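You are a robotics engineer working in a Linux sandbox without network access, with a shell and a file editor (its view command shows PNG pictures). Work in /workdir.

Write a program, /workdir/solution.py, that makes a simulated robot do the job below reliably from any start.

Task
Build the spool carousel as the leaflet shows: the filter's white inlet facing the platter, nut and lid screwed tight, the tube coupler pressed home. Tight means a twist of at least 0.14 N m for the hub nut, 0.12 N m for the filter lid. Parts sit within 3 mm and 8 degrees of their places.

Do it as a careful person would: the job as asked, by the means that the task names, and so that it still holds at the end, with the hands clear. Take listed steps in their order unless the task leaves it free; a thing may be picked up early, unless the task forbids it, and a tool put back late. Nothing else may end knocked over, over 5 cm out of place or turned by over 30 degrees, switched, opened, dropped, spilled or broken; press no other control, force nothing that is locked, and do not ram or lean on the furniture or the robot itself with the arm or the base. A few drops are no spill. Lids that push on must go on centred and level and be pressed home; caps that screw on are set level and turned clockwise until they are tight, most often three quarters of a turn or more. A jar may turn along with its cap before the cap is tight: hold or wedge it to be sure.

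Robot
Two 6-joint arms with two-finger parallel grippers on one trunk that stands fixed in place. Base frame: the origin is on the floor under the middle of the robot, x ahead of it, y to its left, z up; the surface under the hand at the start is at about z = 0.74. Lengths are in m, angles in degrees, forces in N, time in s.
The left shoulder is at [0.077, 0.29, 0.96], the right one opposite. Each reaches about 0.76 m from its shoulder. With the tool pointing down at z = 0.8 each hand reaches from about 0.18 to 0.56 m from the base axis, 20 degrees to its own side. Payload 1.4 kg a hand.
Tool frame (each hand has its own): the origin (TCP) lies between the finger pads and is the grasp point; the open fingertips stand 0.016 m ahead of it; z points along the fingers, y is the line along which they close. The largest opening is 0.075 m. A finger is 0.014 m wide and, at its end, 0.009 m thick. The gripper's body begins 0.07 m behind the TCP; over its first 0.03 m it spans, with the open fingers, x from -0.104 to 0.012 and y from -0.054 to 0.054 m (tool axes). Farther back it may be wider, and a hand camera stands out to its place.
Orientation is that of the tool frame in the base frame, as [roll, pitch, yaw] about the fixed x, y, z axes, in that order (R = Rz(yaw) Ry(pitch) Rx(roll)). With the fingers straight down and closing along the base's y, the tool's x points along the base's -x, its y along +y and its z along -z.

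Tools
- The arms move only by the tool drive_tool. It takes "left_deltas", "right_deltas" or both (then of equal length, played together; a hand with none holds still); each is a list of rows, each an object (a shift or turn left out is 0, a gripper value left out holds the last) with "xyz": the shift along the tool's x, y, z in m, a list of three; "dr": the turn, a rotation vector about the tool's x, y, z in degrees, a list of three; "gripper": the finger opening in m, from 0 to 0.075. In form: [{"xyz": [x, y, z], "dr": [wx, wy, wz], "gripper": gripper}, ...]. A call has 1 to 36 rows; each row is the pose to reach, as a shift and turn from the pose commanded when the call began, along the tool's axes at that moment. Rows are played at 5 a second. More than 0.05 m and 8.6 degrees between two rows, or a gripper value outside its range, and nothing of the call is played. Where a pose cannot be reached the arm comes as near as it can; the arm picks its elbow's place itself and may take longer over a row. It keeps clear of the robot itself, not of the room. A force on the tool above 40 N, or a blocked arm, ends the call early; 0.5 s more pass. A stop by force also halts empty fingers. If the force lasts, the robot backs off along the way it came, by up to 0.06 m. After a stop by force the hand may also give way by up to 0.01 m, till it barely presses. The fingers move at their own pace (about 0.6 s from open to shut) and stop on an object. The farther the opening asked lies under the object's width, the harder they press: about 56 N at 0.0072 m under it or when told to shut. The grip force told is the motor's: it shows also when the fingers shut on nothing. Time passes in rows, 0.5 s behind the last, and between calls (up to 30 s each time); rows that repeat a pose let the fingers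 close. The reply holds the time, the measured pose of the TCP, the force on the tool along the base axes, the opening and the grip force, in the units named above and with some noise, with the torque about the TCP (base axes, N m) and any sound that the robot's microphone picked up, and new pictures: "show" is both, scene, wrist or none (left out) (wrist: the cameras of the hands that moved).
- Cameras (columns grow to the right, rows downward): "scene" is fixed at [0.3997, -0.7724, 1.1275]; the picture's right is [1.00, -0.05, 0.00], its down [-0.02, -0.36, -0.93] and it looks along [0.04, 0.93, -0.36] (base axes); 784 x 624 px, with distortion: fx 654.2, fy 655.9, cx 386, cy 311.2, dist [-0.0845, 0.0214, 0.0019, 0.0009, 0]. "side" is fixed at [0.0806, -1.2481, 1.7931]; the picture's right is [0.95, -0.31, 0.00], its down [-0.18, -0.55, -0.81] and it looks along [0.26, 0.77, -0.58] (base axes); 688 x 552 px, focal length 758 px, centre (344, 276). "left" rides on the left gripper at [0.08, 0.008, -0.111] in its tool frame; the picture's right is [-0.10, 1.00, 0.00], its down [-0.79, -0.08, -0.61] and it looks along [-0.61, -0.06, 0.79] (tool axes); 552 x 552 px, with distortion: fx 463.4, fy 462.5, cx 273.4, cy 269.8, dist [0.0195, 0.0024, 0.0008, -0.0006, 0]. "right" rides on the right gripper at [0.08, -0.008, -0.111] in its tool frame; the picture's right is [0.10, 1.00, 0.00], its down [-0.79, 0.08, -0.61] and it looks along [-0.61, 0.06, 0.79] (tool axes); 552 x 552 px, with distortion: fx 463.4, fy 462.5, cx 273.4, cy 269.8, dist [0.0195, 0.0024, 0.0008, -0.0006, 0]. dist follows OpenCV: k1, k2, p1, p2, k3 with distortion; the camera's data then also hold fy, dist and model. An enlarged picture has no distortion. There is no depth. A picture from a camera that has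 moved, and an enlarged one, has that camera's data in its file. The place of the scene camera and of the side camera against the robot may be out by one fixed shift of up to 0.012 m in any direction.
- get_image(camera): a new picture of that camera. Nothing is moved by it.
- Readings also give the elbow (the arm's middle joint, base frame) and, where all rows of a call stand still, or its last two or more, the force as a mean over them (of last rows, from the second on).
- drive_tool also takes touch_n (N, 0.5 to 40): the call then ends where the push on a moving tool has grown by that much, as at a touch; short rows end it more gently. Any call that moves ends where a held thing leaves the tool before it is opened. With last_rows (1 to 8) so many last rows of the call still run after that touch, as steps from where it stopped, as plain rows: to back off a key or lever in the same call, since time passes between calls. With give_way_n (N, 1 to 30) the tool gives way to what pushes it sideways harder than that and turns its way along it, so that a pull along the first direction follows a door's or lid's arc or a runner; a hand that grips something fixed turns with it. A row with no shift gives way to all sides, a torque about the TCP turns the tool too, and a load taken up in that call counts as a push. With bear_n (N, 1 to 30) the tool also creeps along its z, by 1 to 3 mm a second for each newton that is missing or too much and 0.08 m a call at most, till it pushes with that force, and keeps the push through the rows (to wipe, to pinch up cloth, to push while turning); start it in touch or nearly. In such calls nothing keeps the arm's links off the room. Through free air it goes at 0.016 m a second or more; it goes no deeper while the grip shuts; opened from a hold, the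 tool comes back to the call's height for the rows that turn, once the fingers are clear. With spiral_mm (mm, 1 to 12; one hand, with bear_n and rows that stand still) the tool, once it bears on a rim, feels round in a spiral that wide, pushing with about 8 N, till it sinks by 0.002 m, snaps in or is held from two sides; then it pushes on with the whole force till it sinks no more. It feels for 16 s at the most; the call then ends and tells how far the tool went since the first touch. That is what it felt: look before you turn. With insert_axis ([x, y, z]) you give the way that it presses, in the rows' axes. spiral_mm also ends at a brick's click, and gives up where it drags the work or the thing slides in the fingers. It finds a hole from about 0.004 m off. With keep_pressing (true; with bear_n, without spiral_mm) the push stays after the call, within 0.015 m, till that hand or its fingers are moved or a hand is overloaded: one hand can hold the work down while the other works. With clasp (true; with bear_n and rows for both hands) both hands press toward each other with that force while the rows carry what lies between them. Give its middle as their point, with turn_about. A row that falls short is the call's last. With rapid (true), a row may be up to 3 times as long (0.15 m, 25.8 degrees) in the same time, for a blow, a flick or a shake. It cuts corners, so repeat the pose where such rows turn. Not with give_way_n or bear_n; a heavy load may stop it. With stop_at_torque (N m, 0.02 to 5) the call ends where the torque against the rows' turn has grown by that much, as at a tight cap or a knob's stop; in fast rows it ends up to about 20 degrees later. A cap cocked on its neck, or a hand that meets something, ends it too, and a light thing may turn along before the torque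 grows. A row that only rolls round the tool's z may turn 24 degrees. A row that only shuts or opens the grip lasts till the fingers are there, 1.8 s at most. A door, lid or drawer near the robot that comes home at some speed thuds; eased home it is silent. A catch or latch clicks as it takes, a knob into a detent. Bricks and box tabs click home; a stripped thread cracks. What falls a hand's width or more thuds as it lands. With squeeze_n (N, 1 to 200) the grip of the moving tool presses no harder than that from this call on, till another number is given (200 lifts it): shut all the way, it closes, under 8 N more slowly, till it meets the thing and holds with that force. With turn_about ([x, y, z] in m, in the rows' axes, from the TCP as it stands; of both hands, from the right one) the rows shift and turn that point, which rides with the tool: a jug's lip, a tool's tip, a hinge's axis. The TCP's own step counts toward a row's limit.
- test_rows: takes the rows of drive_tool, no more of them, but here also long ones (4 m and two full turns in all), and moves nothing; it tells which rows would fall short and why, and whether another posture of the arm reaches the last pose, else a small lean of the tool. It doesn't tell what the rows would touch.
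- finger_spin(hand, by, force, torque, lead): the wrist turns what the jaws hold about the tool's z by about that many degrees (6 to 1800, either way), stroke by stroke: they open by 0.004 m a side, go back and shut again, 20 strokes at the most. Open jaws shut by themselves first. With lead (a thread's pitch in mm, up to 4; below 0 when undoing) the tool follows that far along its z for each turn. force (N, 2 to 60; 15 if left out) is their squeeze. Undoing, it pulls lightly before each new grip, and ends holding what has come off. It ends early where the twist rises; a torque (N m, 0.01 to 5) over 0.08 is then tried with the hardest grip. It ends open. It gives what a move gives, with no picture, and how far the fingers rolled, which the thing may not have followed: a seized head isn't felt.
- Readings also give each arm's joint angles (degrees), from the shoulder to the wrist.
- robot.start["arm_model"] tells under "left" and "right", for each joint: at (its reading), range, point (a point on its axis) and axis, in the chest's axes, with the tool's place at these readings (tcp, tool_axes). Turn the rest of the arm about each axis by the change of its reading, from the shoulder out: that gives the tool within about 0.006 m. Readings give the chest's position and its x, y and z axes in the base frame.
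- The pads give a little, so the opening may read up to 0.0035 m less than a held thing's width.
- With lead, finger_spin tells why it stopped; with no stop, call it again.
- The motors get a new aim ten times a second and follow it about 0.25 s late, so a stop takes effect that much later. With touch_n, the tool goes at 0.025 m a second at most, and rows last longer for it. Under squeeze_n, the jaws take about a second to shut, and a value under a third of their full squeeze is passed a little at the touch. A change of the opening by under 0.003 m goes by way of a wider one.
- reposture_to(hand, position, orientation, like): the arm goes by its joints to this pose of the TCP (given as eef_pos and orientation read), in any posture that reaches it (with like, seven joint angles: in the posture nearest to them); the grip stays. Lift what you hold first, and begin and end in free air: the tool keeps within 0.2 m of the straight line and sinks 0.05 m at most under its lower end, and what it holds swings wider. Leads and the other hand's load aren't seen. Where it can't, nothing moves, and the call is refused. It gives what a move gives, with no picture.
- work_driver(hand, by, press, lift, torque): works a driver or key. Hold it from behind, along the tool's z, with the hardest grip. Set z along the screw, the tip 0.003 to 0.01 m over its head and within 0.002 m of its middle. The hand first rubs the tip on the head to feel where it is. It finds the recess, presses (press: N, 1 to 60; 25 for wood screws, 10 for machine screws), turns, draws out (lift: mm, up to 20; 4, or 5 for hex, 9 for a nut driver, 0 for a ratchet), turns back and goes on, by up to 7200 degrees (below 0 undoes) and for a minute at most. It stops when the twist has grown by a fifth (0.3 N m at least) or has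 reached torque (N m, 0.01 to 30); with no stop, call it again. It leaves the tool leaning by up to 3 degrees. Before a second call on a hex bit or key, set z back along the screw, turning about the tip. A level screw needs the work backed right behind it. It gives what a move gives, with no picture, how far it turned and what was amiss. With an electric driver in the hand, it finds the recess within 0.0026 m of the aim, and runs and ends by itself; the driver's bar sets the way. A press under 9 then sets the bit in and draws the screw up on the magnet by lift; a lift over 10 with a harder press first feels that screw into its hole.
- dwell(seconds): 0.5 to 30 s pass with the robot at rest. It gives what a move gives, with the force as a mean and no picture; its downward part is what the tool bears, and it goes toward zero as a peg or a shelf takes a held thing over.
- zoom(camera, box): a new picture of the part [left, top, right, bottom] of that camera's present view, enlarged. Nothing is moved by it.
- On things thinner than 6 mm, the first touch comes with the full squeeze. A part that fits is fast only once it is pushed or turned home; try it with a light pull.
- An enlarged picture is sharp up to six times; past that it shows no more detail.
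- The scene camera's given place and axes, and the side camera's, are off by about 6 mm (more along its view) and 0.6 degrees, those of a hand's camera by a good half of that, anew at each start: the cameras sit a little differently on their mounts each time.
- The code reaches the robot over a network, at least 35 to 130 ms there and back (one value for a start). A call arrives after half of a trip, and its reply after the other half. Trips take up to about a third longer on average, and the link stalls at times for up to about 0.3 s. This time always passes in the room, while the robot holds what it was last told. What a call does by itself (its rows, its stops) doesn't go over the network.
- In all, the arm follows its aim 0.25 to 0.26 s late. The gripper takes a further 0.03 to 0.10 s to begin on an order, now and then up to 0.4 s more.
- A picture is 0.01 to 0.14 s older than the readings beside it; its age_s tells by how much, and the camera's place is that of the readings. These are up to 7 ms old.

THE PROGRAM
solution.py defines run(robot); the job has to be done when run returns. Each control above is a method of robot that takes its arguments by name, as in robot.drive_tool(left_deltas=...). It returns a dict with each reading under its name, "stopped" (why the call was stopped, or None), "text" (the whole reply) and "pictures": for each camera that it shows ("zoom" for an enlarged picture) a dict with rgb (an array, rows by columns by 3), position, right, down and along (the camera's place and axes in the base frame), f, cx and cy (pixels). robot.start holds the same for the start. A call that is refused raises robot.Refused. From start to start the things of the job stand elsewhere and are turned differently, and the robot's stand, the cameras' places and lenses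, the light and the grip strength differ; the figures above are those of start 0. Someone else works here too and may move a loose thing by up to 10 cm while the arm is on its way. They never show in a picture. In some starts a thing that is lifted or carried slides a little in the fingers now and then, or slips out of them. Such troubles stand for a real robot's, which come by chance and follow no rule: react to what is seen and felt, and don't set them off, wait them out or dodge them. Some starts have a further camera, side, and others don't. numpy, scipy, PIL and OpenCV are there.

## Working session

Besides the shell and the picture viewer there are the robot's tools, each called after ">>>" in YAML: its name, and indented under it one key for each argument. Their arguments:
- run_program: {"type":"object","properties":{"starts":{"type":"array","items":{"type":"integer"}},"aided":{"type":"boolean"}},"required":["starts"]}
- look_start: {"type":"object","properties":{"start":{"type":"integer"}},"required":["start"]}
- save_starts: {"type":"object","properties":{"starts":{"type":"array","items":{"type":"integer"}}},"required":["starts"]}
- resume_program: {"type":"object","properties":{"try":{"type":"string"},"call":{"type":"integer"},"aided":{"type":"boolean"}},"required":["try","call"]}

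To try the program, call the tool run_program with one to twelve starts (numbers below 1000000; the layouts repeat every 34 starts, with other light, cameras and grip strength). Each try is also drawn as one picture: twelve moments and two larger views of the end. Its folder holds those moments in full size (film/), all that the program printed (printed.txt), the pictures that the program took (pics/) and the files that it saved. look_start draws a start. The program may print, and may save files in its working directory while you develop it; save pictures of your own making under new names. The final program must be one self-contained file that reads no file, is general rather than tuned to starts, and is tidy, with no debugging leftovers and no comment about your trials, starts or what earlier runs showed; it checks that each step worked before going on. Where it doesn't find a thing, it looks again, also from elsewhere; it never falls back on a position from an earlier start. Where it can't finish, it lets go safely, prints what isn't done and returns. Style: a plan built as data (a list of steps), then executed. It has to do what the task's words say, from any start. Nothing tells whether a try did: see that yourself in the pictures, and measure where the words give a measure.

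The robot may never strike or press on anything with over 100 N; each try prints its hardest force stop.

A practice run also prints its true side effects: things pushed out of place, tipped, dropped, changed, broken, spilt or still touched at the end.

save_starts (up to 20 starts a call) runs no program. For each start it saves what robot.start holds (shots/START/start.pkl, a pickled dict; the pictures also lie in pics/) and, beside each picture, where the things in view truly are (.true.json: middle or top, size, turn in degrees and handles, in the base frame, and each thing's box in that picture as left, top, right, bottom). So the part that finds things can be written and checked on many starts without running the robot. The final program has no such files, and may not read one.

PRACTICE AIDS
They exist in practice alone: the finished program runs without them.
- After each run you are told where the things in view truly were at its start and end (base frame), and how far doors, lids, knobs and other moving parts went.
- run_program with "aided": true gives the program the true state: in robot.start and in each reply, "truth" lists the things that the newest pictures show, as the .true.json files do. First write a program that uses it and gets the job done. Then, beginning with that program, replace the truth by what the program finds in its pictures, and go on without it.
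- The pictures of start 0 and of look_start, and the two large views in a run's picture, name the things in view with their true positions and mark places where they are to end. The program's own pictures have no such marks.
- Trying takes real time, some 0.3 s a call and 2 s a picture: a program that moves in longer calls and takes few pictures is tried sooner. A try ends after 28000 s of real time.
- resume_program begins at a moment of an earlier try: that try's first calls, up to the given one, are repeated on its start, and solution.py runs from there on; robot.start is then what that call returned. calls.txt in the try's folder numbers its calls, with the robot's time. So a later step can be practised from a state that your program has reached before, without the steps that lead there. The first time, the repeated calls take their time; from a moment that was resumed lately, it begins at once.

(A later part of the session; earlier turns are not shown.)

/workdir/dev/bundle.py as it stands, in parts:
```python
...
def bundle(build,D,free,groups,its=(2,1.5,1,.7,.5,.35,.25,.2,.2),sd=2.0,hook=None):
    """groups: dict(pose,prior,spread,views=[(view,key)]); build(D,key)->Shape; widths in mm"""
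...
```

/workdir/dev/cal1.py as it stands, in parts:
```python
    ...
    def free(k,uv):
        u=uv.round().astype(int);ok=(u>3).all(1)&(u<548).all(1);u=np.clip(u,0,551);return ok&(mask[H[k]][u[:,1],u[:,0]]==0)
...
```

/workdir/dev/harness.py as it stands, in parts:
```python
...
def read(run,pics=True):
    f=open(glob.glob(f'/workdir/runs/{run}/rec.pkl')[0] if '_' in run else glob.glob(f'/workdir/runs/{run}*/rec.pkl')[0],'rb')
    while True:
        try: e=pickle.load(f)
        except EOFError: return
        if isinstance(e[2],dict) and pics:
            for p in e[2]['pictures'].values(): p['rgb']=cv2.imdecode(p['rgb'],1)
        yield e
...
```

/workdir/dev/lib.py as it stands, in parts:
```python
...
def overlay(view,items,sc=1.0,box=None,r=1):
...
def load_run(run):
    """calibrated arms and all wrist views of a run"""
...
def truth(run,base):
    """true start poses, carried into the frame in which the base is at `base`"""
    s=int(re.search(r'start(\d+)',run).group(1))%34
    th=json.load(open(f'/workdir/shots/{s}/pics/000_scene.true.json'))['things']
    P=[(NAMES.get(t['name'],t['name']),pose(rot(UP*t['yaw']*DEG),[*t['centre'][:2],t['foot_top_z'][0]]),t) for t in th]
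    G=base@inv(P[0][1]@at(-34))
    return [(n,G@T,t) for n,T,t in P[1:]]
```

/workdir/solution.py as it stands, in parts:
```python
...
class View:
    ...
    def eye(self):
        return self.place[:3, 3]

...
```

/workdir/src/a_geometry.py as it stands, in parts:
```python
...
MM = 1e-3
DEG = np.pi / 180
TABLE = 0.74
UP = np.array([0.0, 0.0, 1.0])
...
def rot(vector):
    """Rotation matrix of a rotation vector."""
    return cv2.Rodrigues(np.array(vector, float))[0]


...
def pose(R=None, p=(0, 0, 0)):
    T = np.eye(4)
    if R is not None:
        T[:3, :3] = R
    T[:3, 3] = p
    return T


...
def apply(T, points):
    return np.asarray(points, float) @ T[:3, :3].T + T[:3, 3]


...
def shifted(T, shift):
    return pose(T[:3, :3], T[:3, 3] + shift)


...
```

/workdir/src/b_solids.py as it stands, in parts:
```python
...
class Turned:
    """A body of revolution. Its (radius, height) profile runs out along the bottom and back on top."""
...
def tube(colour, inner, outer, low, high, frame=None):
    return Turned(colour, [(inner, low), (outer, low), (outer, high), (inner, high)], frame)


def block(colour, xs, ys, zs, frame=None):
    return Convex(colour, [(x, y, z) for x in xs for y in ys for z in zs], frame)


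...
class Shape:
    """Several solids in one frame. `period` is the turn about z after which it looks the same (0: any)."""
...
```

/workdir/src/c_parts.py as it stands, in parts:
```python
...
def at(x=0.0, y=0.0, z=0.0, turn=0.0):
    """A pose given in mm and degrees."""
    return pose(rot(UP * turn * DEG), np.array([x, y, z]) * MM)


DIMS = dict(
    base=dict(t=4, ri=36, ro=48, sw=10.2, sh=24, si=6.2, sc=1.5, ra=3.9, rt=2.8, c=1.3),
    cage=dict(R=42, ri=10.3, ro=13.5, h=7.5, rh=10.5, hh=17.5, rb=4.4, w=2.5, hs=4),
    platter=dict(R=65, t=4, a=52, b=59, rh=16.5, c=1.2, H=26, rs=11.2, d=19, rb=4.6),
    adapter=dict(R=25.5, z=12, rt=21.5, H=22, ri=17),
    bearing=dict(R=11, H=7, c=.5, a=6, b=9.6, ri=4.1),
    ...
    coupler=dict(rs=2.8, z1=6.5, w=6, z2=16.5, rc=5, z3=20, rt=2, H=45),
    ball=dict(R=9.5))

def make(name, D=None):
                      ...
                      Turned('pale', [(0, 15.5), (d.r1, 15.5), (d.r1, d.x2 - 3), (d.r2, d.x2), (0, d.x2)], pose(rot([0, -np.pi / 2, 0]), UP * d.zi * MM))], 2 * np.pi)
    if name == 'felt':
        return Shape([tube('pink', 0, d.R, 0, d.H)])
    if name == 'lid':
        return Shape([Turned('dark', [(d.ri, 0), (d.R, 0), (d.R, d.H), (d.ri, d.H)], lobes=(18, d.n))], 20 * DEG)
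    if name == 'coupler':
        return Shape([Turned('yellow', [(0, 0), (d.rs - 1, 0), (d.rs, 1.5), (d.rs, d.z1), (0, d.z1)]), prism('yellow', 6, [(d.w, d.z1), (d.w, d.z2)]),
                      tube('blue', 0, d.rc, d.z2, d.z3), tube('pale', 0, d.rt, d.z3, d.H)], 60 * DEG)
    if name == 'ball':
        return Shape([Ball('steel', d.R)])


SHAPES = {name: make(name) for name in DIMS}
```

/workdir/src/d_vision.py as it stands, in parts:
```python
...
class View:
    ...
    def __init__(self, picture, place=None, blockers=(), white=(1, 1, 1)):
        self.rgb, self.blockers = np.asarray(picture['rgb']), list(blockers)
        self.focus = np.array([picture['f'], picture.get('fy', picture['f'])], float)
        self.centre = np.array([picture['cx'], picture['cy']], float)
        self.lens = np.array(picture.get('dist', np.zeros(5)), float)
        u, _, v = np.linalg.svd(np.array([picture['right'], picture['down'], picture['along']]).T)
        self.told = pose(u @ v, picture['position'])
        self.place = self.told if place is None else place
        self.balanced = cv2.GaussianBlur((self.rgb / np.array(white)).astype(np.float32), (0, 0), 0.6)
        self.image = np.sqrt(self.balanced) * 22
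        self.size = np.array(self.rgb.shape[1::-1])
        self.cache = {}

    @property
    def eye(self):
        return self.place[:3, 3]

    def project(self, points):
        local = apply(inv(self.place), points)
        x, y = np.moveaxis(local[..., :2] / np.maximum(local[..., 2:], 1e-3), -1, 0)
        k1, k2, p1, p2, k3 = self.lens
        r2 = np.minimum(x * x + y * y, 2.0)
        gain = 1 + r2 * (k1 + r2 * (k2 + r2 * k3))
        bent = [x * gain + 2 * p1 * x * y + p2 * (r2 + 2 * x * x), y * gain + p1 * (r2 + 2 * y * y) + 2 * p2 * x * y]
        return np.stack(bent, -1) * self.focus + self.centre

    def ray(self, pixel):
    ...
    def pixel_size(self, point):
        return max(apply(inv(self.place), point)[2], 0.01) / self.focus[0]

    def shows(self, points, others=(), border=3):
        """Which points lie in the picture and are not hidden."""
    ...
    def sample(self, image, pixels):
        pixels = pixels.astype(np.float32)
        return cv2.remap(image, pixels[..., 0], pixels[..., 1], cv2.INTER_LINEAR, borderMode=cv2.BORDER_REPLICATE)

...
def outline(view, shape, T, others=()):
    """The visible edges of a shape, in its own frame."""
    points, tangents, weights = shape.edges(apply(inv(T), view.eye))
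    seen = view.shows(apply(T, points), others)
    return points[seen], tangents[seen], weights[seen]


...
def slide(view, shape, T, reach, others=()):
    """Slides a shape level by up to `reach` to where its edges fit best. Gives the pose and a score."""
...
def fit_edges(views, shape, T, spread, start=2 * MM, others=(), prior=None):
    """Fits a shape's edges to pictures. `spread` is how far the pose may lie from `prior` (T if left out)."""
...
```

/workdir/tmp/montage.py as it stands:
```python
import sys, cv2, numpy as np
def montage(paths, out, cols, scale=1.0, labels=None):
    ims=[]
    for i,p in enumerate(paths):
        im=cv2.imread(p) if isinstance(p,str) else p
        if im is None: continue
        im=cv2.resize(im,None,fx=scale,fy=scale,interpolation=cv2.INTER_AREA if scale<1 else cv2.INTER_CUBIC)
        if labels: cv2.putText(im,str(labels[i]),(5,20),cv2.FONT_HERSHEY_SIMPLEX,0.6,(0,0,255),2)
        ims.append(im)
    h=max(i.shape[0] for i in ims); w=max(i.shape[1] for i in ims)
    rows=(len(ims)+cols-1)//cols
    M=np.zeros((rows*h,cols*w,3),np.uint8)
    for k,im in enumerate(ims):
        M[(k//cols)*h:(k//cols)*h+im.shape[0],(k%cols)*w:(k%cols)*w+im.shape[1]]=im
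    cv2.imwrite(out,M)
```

View /workdir/tmp/a.png

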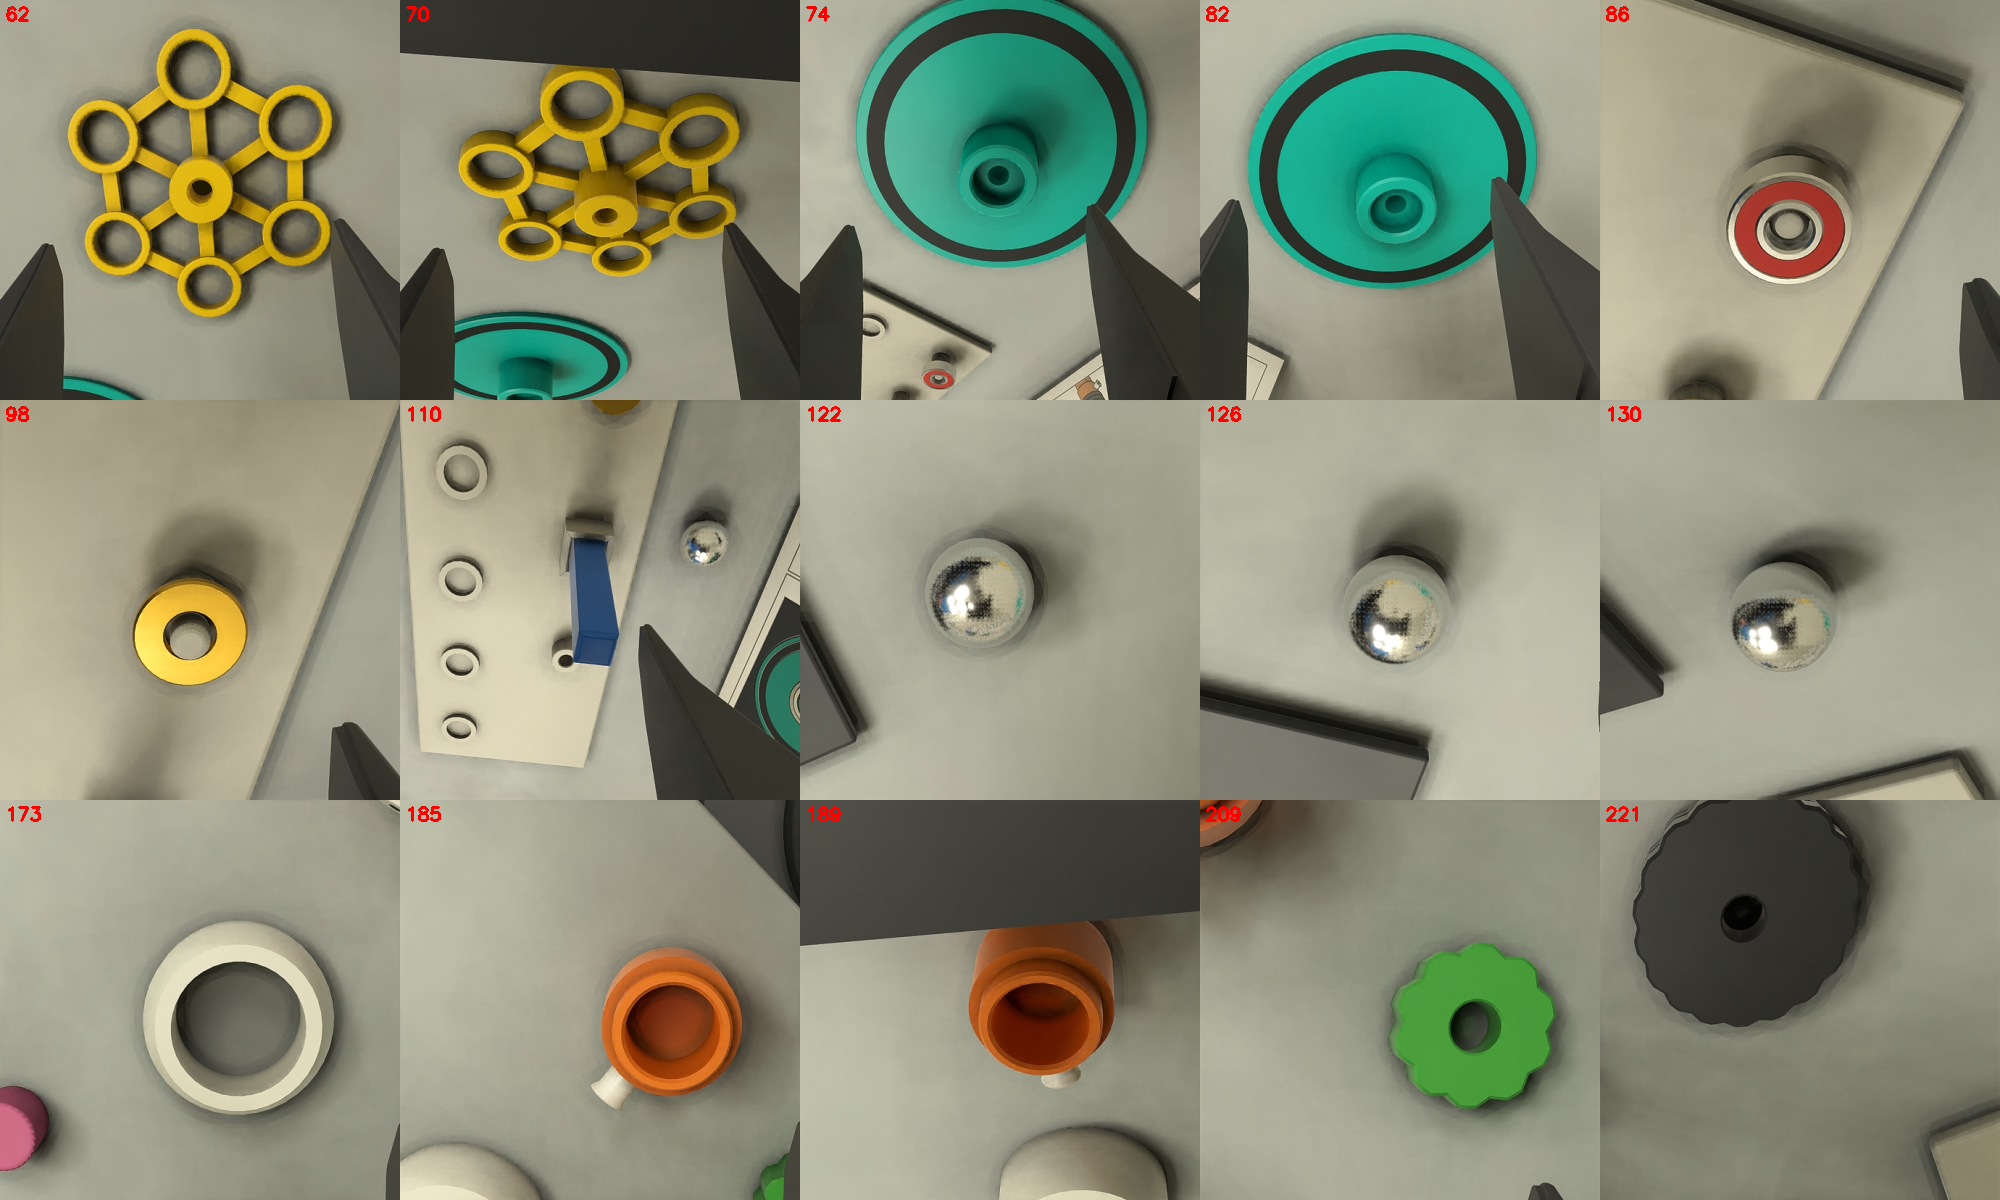

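```bash
cd /workdir/dev && cat >> lib.py <<'E'
def mosaic(V,h=0,xr=(.8,.1),yr=(.62,-.62),px=.001):
    X,Y=np.meshgrid(np.arange(*xr,-px),np.arange(*yr,-px),indexing='ij');P=np.stack([X,Y,0*X+TABLE+h],-1)
    acc=np.zeros(P.shape);best=np.zeros(X.shape)
    for v in V:
        uv=v.project(P);ok=cv2.resize(v.shows(P[::5,::5].reshape(-1,3)).reshape(P[::5,::5].shape[:2]).astype(np.uint8),X.shape[::-1],interpolation=cv2.INTER_NEAREST)>0
        w=ok/(.1+np.linalg.norm(P[...,:2]-v.eye[:2],axis=-1));m=w>best;best[m]=w[m];acc[m]=v.sample(v.balanced,uv)[m]
    return np.clip(acc[:,:,::-1]*1.1,0,255).astype(np.uint8)
E
python3 - <<'E'
from lib import *
ims=[]
for run in('012_start1','012_start27'):
    out,A,V=load_run(run);ims.append(mosaic([v for i,v in V.items() if i<22]))
cv2.imwrite('../tmp/a.png',np.vstack(ims))
montage([v.rgb[:,:,::-1] for i,v in V.items() if i<22],'../tmp/b.png',6,.6)
E
```

```text
(no output)
```

View /workdir/tmp/a.png

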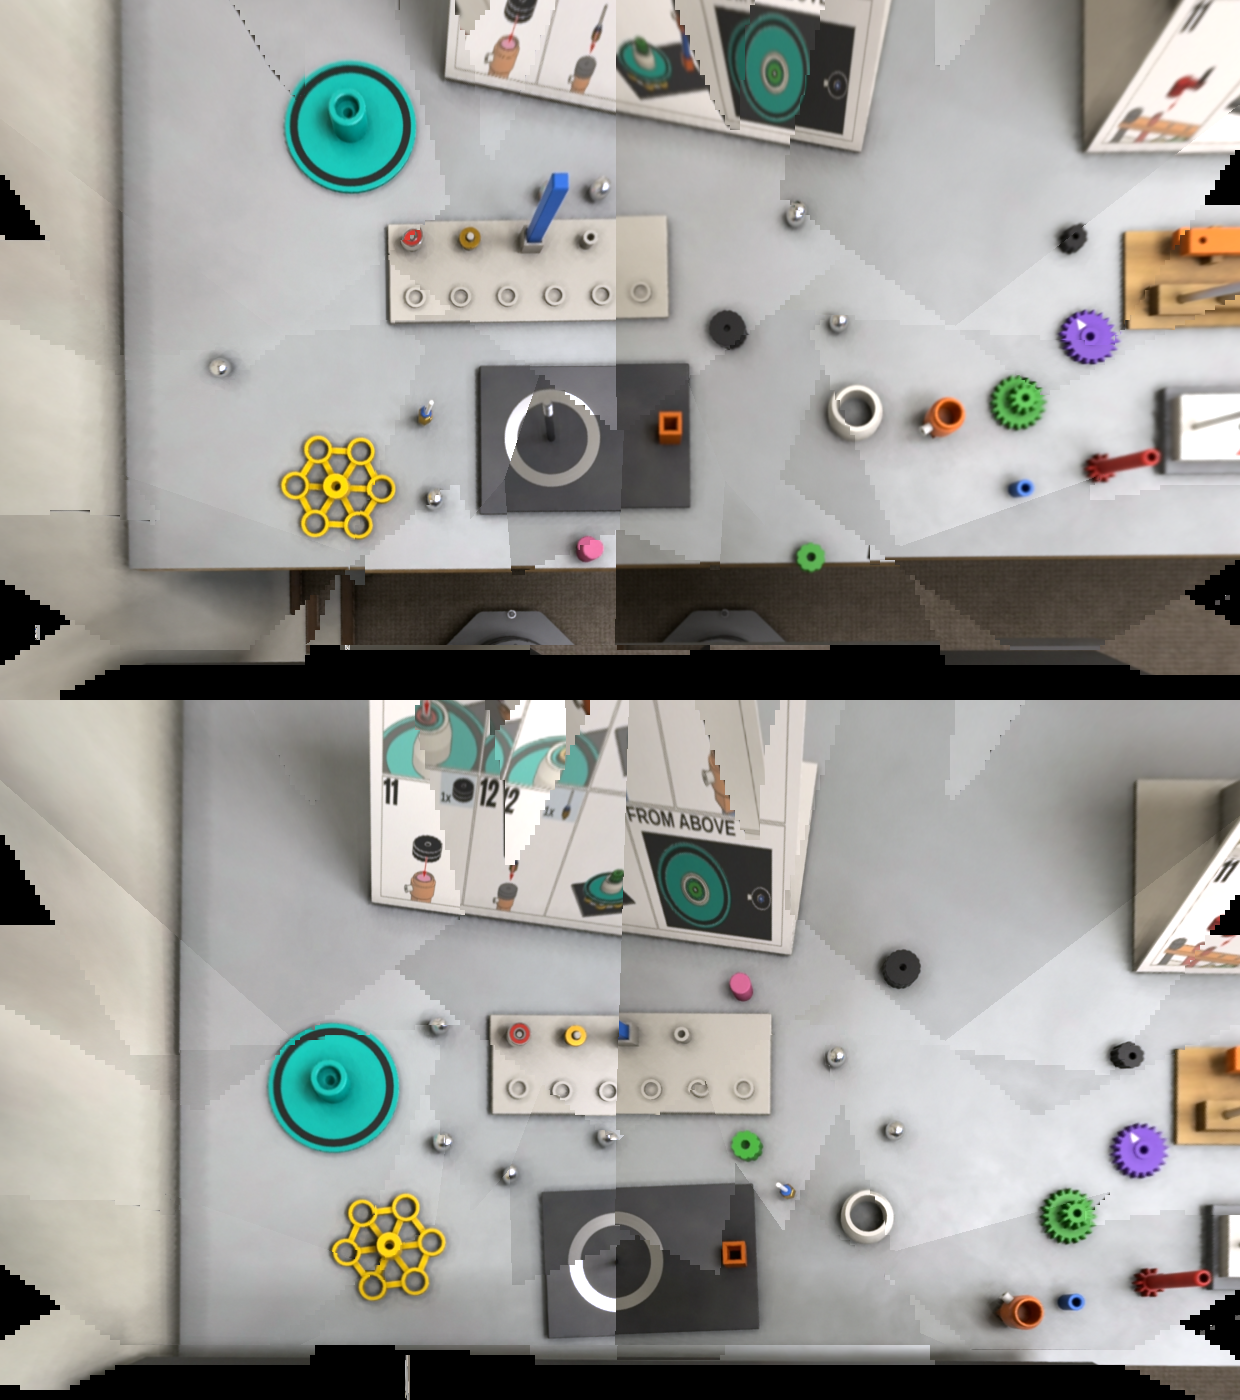

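View /workdir/tmp/b.png

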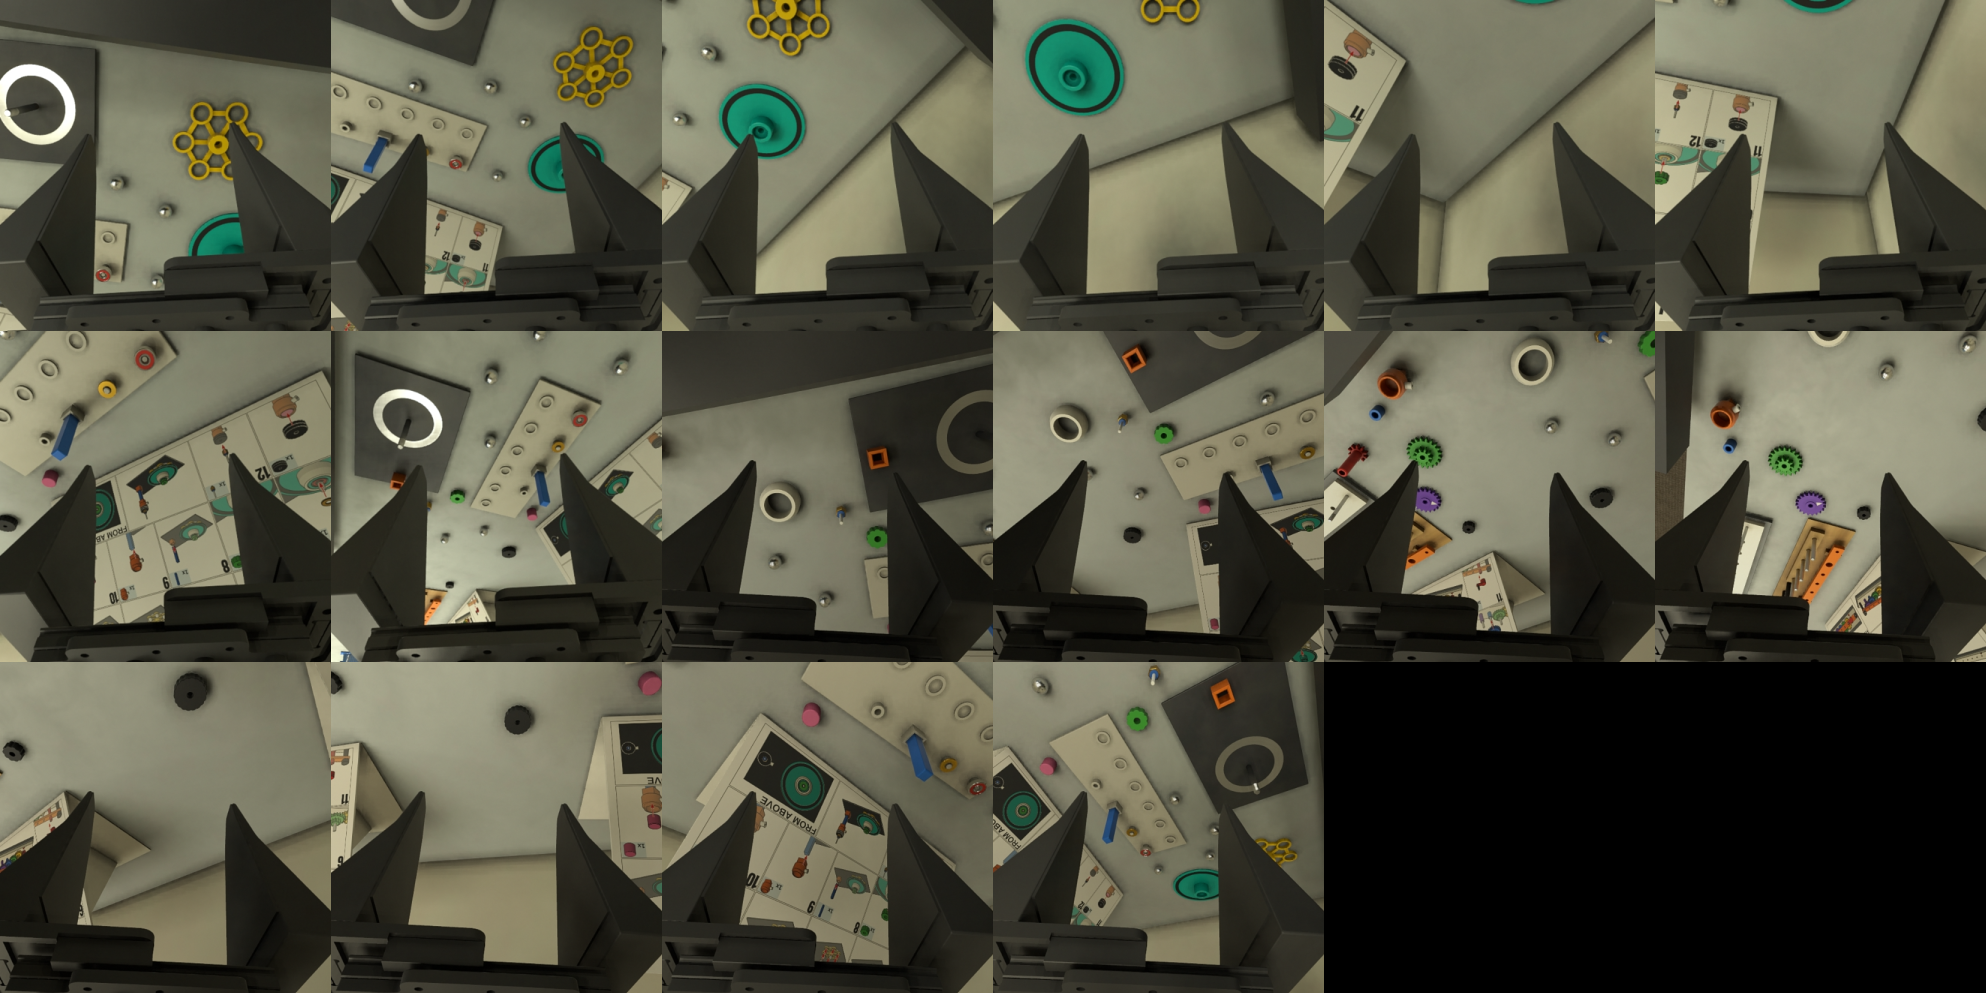

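```bash
cd /workdir && python3 - <<'E'
p='src/d_vision.py';s=open(p).read()
s=s.replace('''        self.balanced = cv2.GaussianBlur((self.rgb / np.array(white)).astype(np.float32), (0, 0), 0.6)
        self.image = np.sqrt(self.balanced) * 22
''','''        self.image = 22 * np.sqrt(cv2.GaussianBlur((self.rgb / np.array(white)).astype(np.float32), (0, 0), 0.6))
''')
s=s.replace('''    @property
    def eye(self):''','''    @property
    def balanced(self):
        return np.square(self.image / 22)

    @property
    def eye(self):''')
open(p,'w').write(s)
p='src/c_parts.py';s=open(p).read()
s=s.replace("    ball=dict(R=9.5))","    ball=dict(R=9.5),\n    tray=dict(a=140,b=50,t=4,x1=-115,x2=-60,x3=0,x4=55,y=28,yr=-28,xr=-115,dr=46,ri=6.5,ro=9,hr=7,sw=9,sh=18,rp=7,rh=6,hh=14),\n    leaflet=dict(w=210,L=297,lean=30,t=3))")
s=s.replace('''    if name == 'ball':''','''    if name == 'tray':
        return Shape([block('pale', (-d.a, d.a), (-d.b, d.b), (0, d.t)), block('pale', (-d.sw, d.sw), (-d.sw, d.sw), (d.t, d.sh), at(d.x3, d.y)),
                      tube('pale', 3, d.rh, d.t, d.hh, at(d.x4, d.y))]
                     + [Turned('pale', [(0, d.t), (d.rp, d.t), (d.rp, 16), (3.3, 16), (3.3, 20), (0, 20)], at(x, d.y)) for x in (d.x1, d.x2)]
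                     + [tube('pale', d.ri, d.ro, d.t, d.hr, at(d.xr + k * d.dr, d.yr)) for k in range(6)], 2 * np.pi)
    if name == 'leaflet':
        return Shape([block('pale', (0, d.t), (-d.w, d.w), (0, d.L), pose(rot([0, d.lean * DEG, 0]), UP * 0.003))], 2 * np.pi)
    if name == 'ball':''')
open(p,'w').write(s)
E
cd dev && cat > dims2.py <<'E'
from bundle import *
data={}
for run in('012_start1','012_start27'):
    out,A,V=load_run(run);data[run]=(out,V,{n:T for n,T,t in truth(run,out['base'])})
def groups(name,guess,seen=40,yaws=(0,)):
    G=[]
    for run,(out,V,tr) in data.items():
        for i,v in V.items():
            T=guess(tr);sh=SHAPES[name]
            if v.pixel_size(T[:3,3])>.95e-3 or outline(v,sh,T)[2].sum()<seen: continue
            T=slide(v,sh,T,.012)[0];f=fit_edges([v],sh,T,[.003,.003,.0007,.004,.004,.03],2*MM)
            G.append(dict(pose=f.pose,prior=T,spread=[.003,.003,.0007,.004,.004,.03],views=[(v,0)]))
    return G
ims=[]
for name,guess,free,seen in(('cage',lambda tr:tr['cage'],'R ri ro h rh hh rb w hs',300),('platter',lambda tr:tr['platter'],'R t a b rh rs',200),('tray',lambda tr:shifted(tr['post']@at(0,-28),UP*-.006),'a b t x3 x4 y yr xr dr ri ro hr sw sh rh hh',150)):
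    G=groups(name,guess,seen);print(name,len(G));D=bundle(lambda D,k:make(name,D),dict(DIMS[name]),free.split(),G,its=(3,2,1.5,1,.7,.5,.5),sd=2)
    sh=make(name,D)
    for g in G[:3]: ims.append(overlay(g['views'][0][0],[(sh,g['pose'])],4,(apply(g['pose'],sh.middle),sh.radius*1.1,640),2))
montage(ims,'../tmp/a.png',3,1)
E
time python3 dims2.py
```

```text
cage 9
med 0.164 p80 0.479 R=42.06(0.04), ri=10.00(0.02), ro=13.37(0.02), h=4.77(0.08), rh=10.62(0.06), hh=14.94(0.18), rb=4.28(0.24), w=3.05(0.02), hs=2.78(0.09)
platter 3
med 0.110 p80 0.285 R=64.09(0.09), t=4.26(0.08), a=52.10(0.07), b=59.36(0.08), rh=16.82(0.05), rs=11.36(0.08)
tray 25
med 0.492 p80 0.998 a=140.10(0.05), b=49.64(0.06), t=3.92(0.09), x3=-0.03(0.10), x4=55.23(0.12), y=27.48(0.07), yr=-27.25(0.05), xr=-115.12(0.05), dr=45.98(0.02), ri=7.02(0.02), ro=8.92(0.02), hr=5.70(0.09), sw=9.09(0.07), sh=18.59(0.19), rh=6.08(0.08), hh=13.65(0.18)
real	0m41.945s
user	0m40.728s
sys	0m1.173s
```

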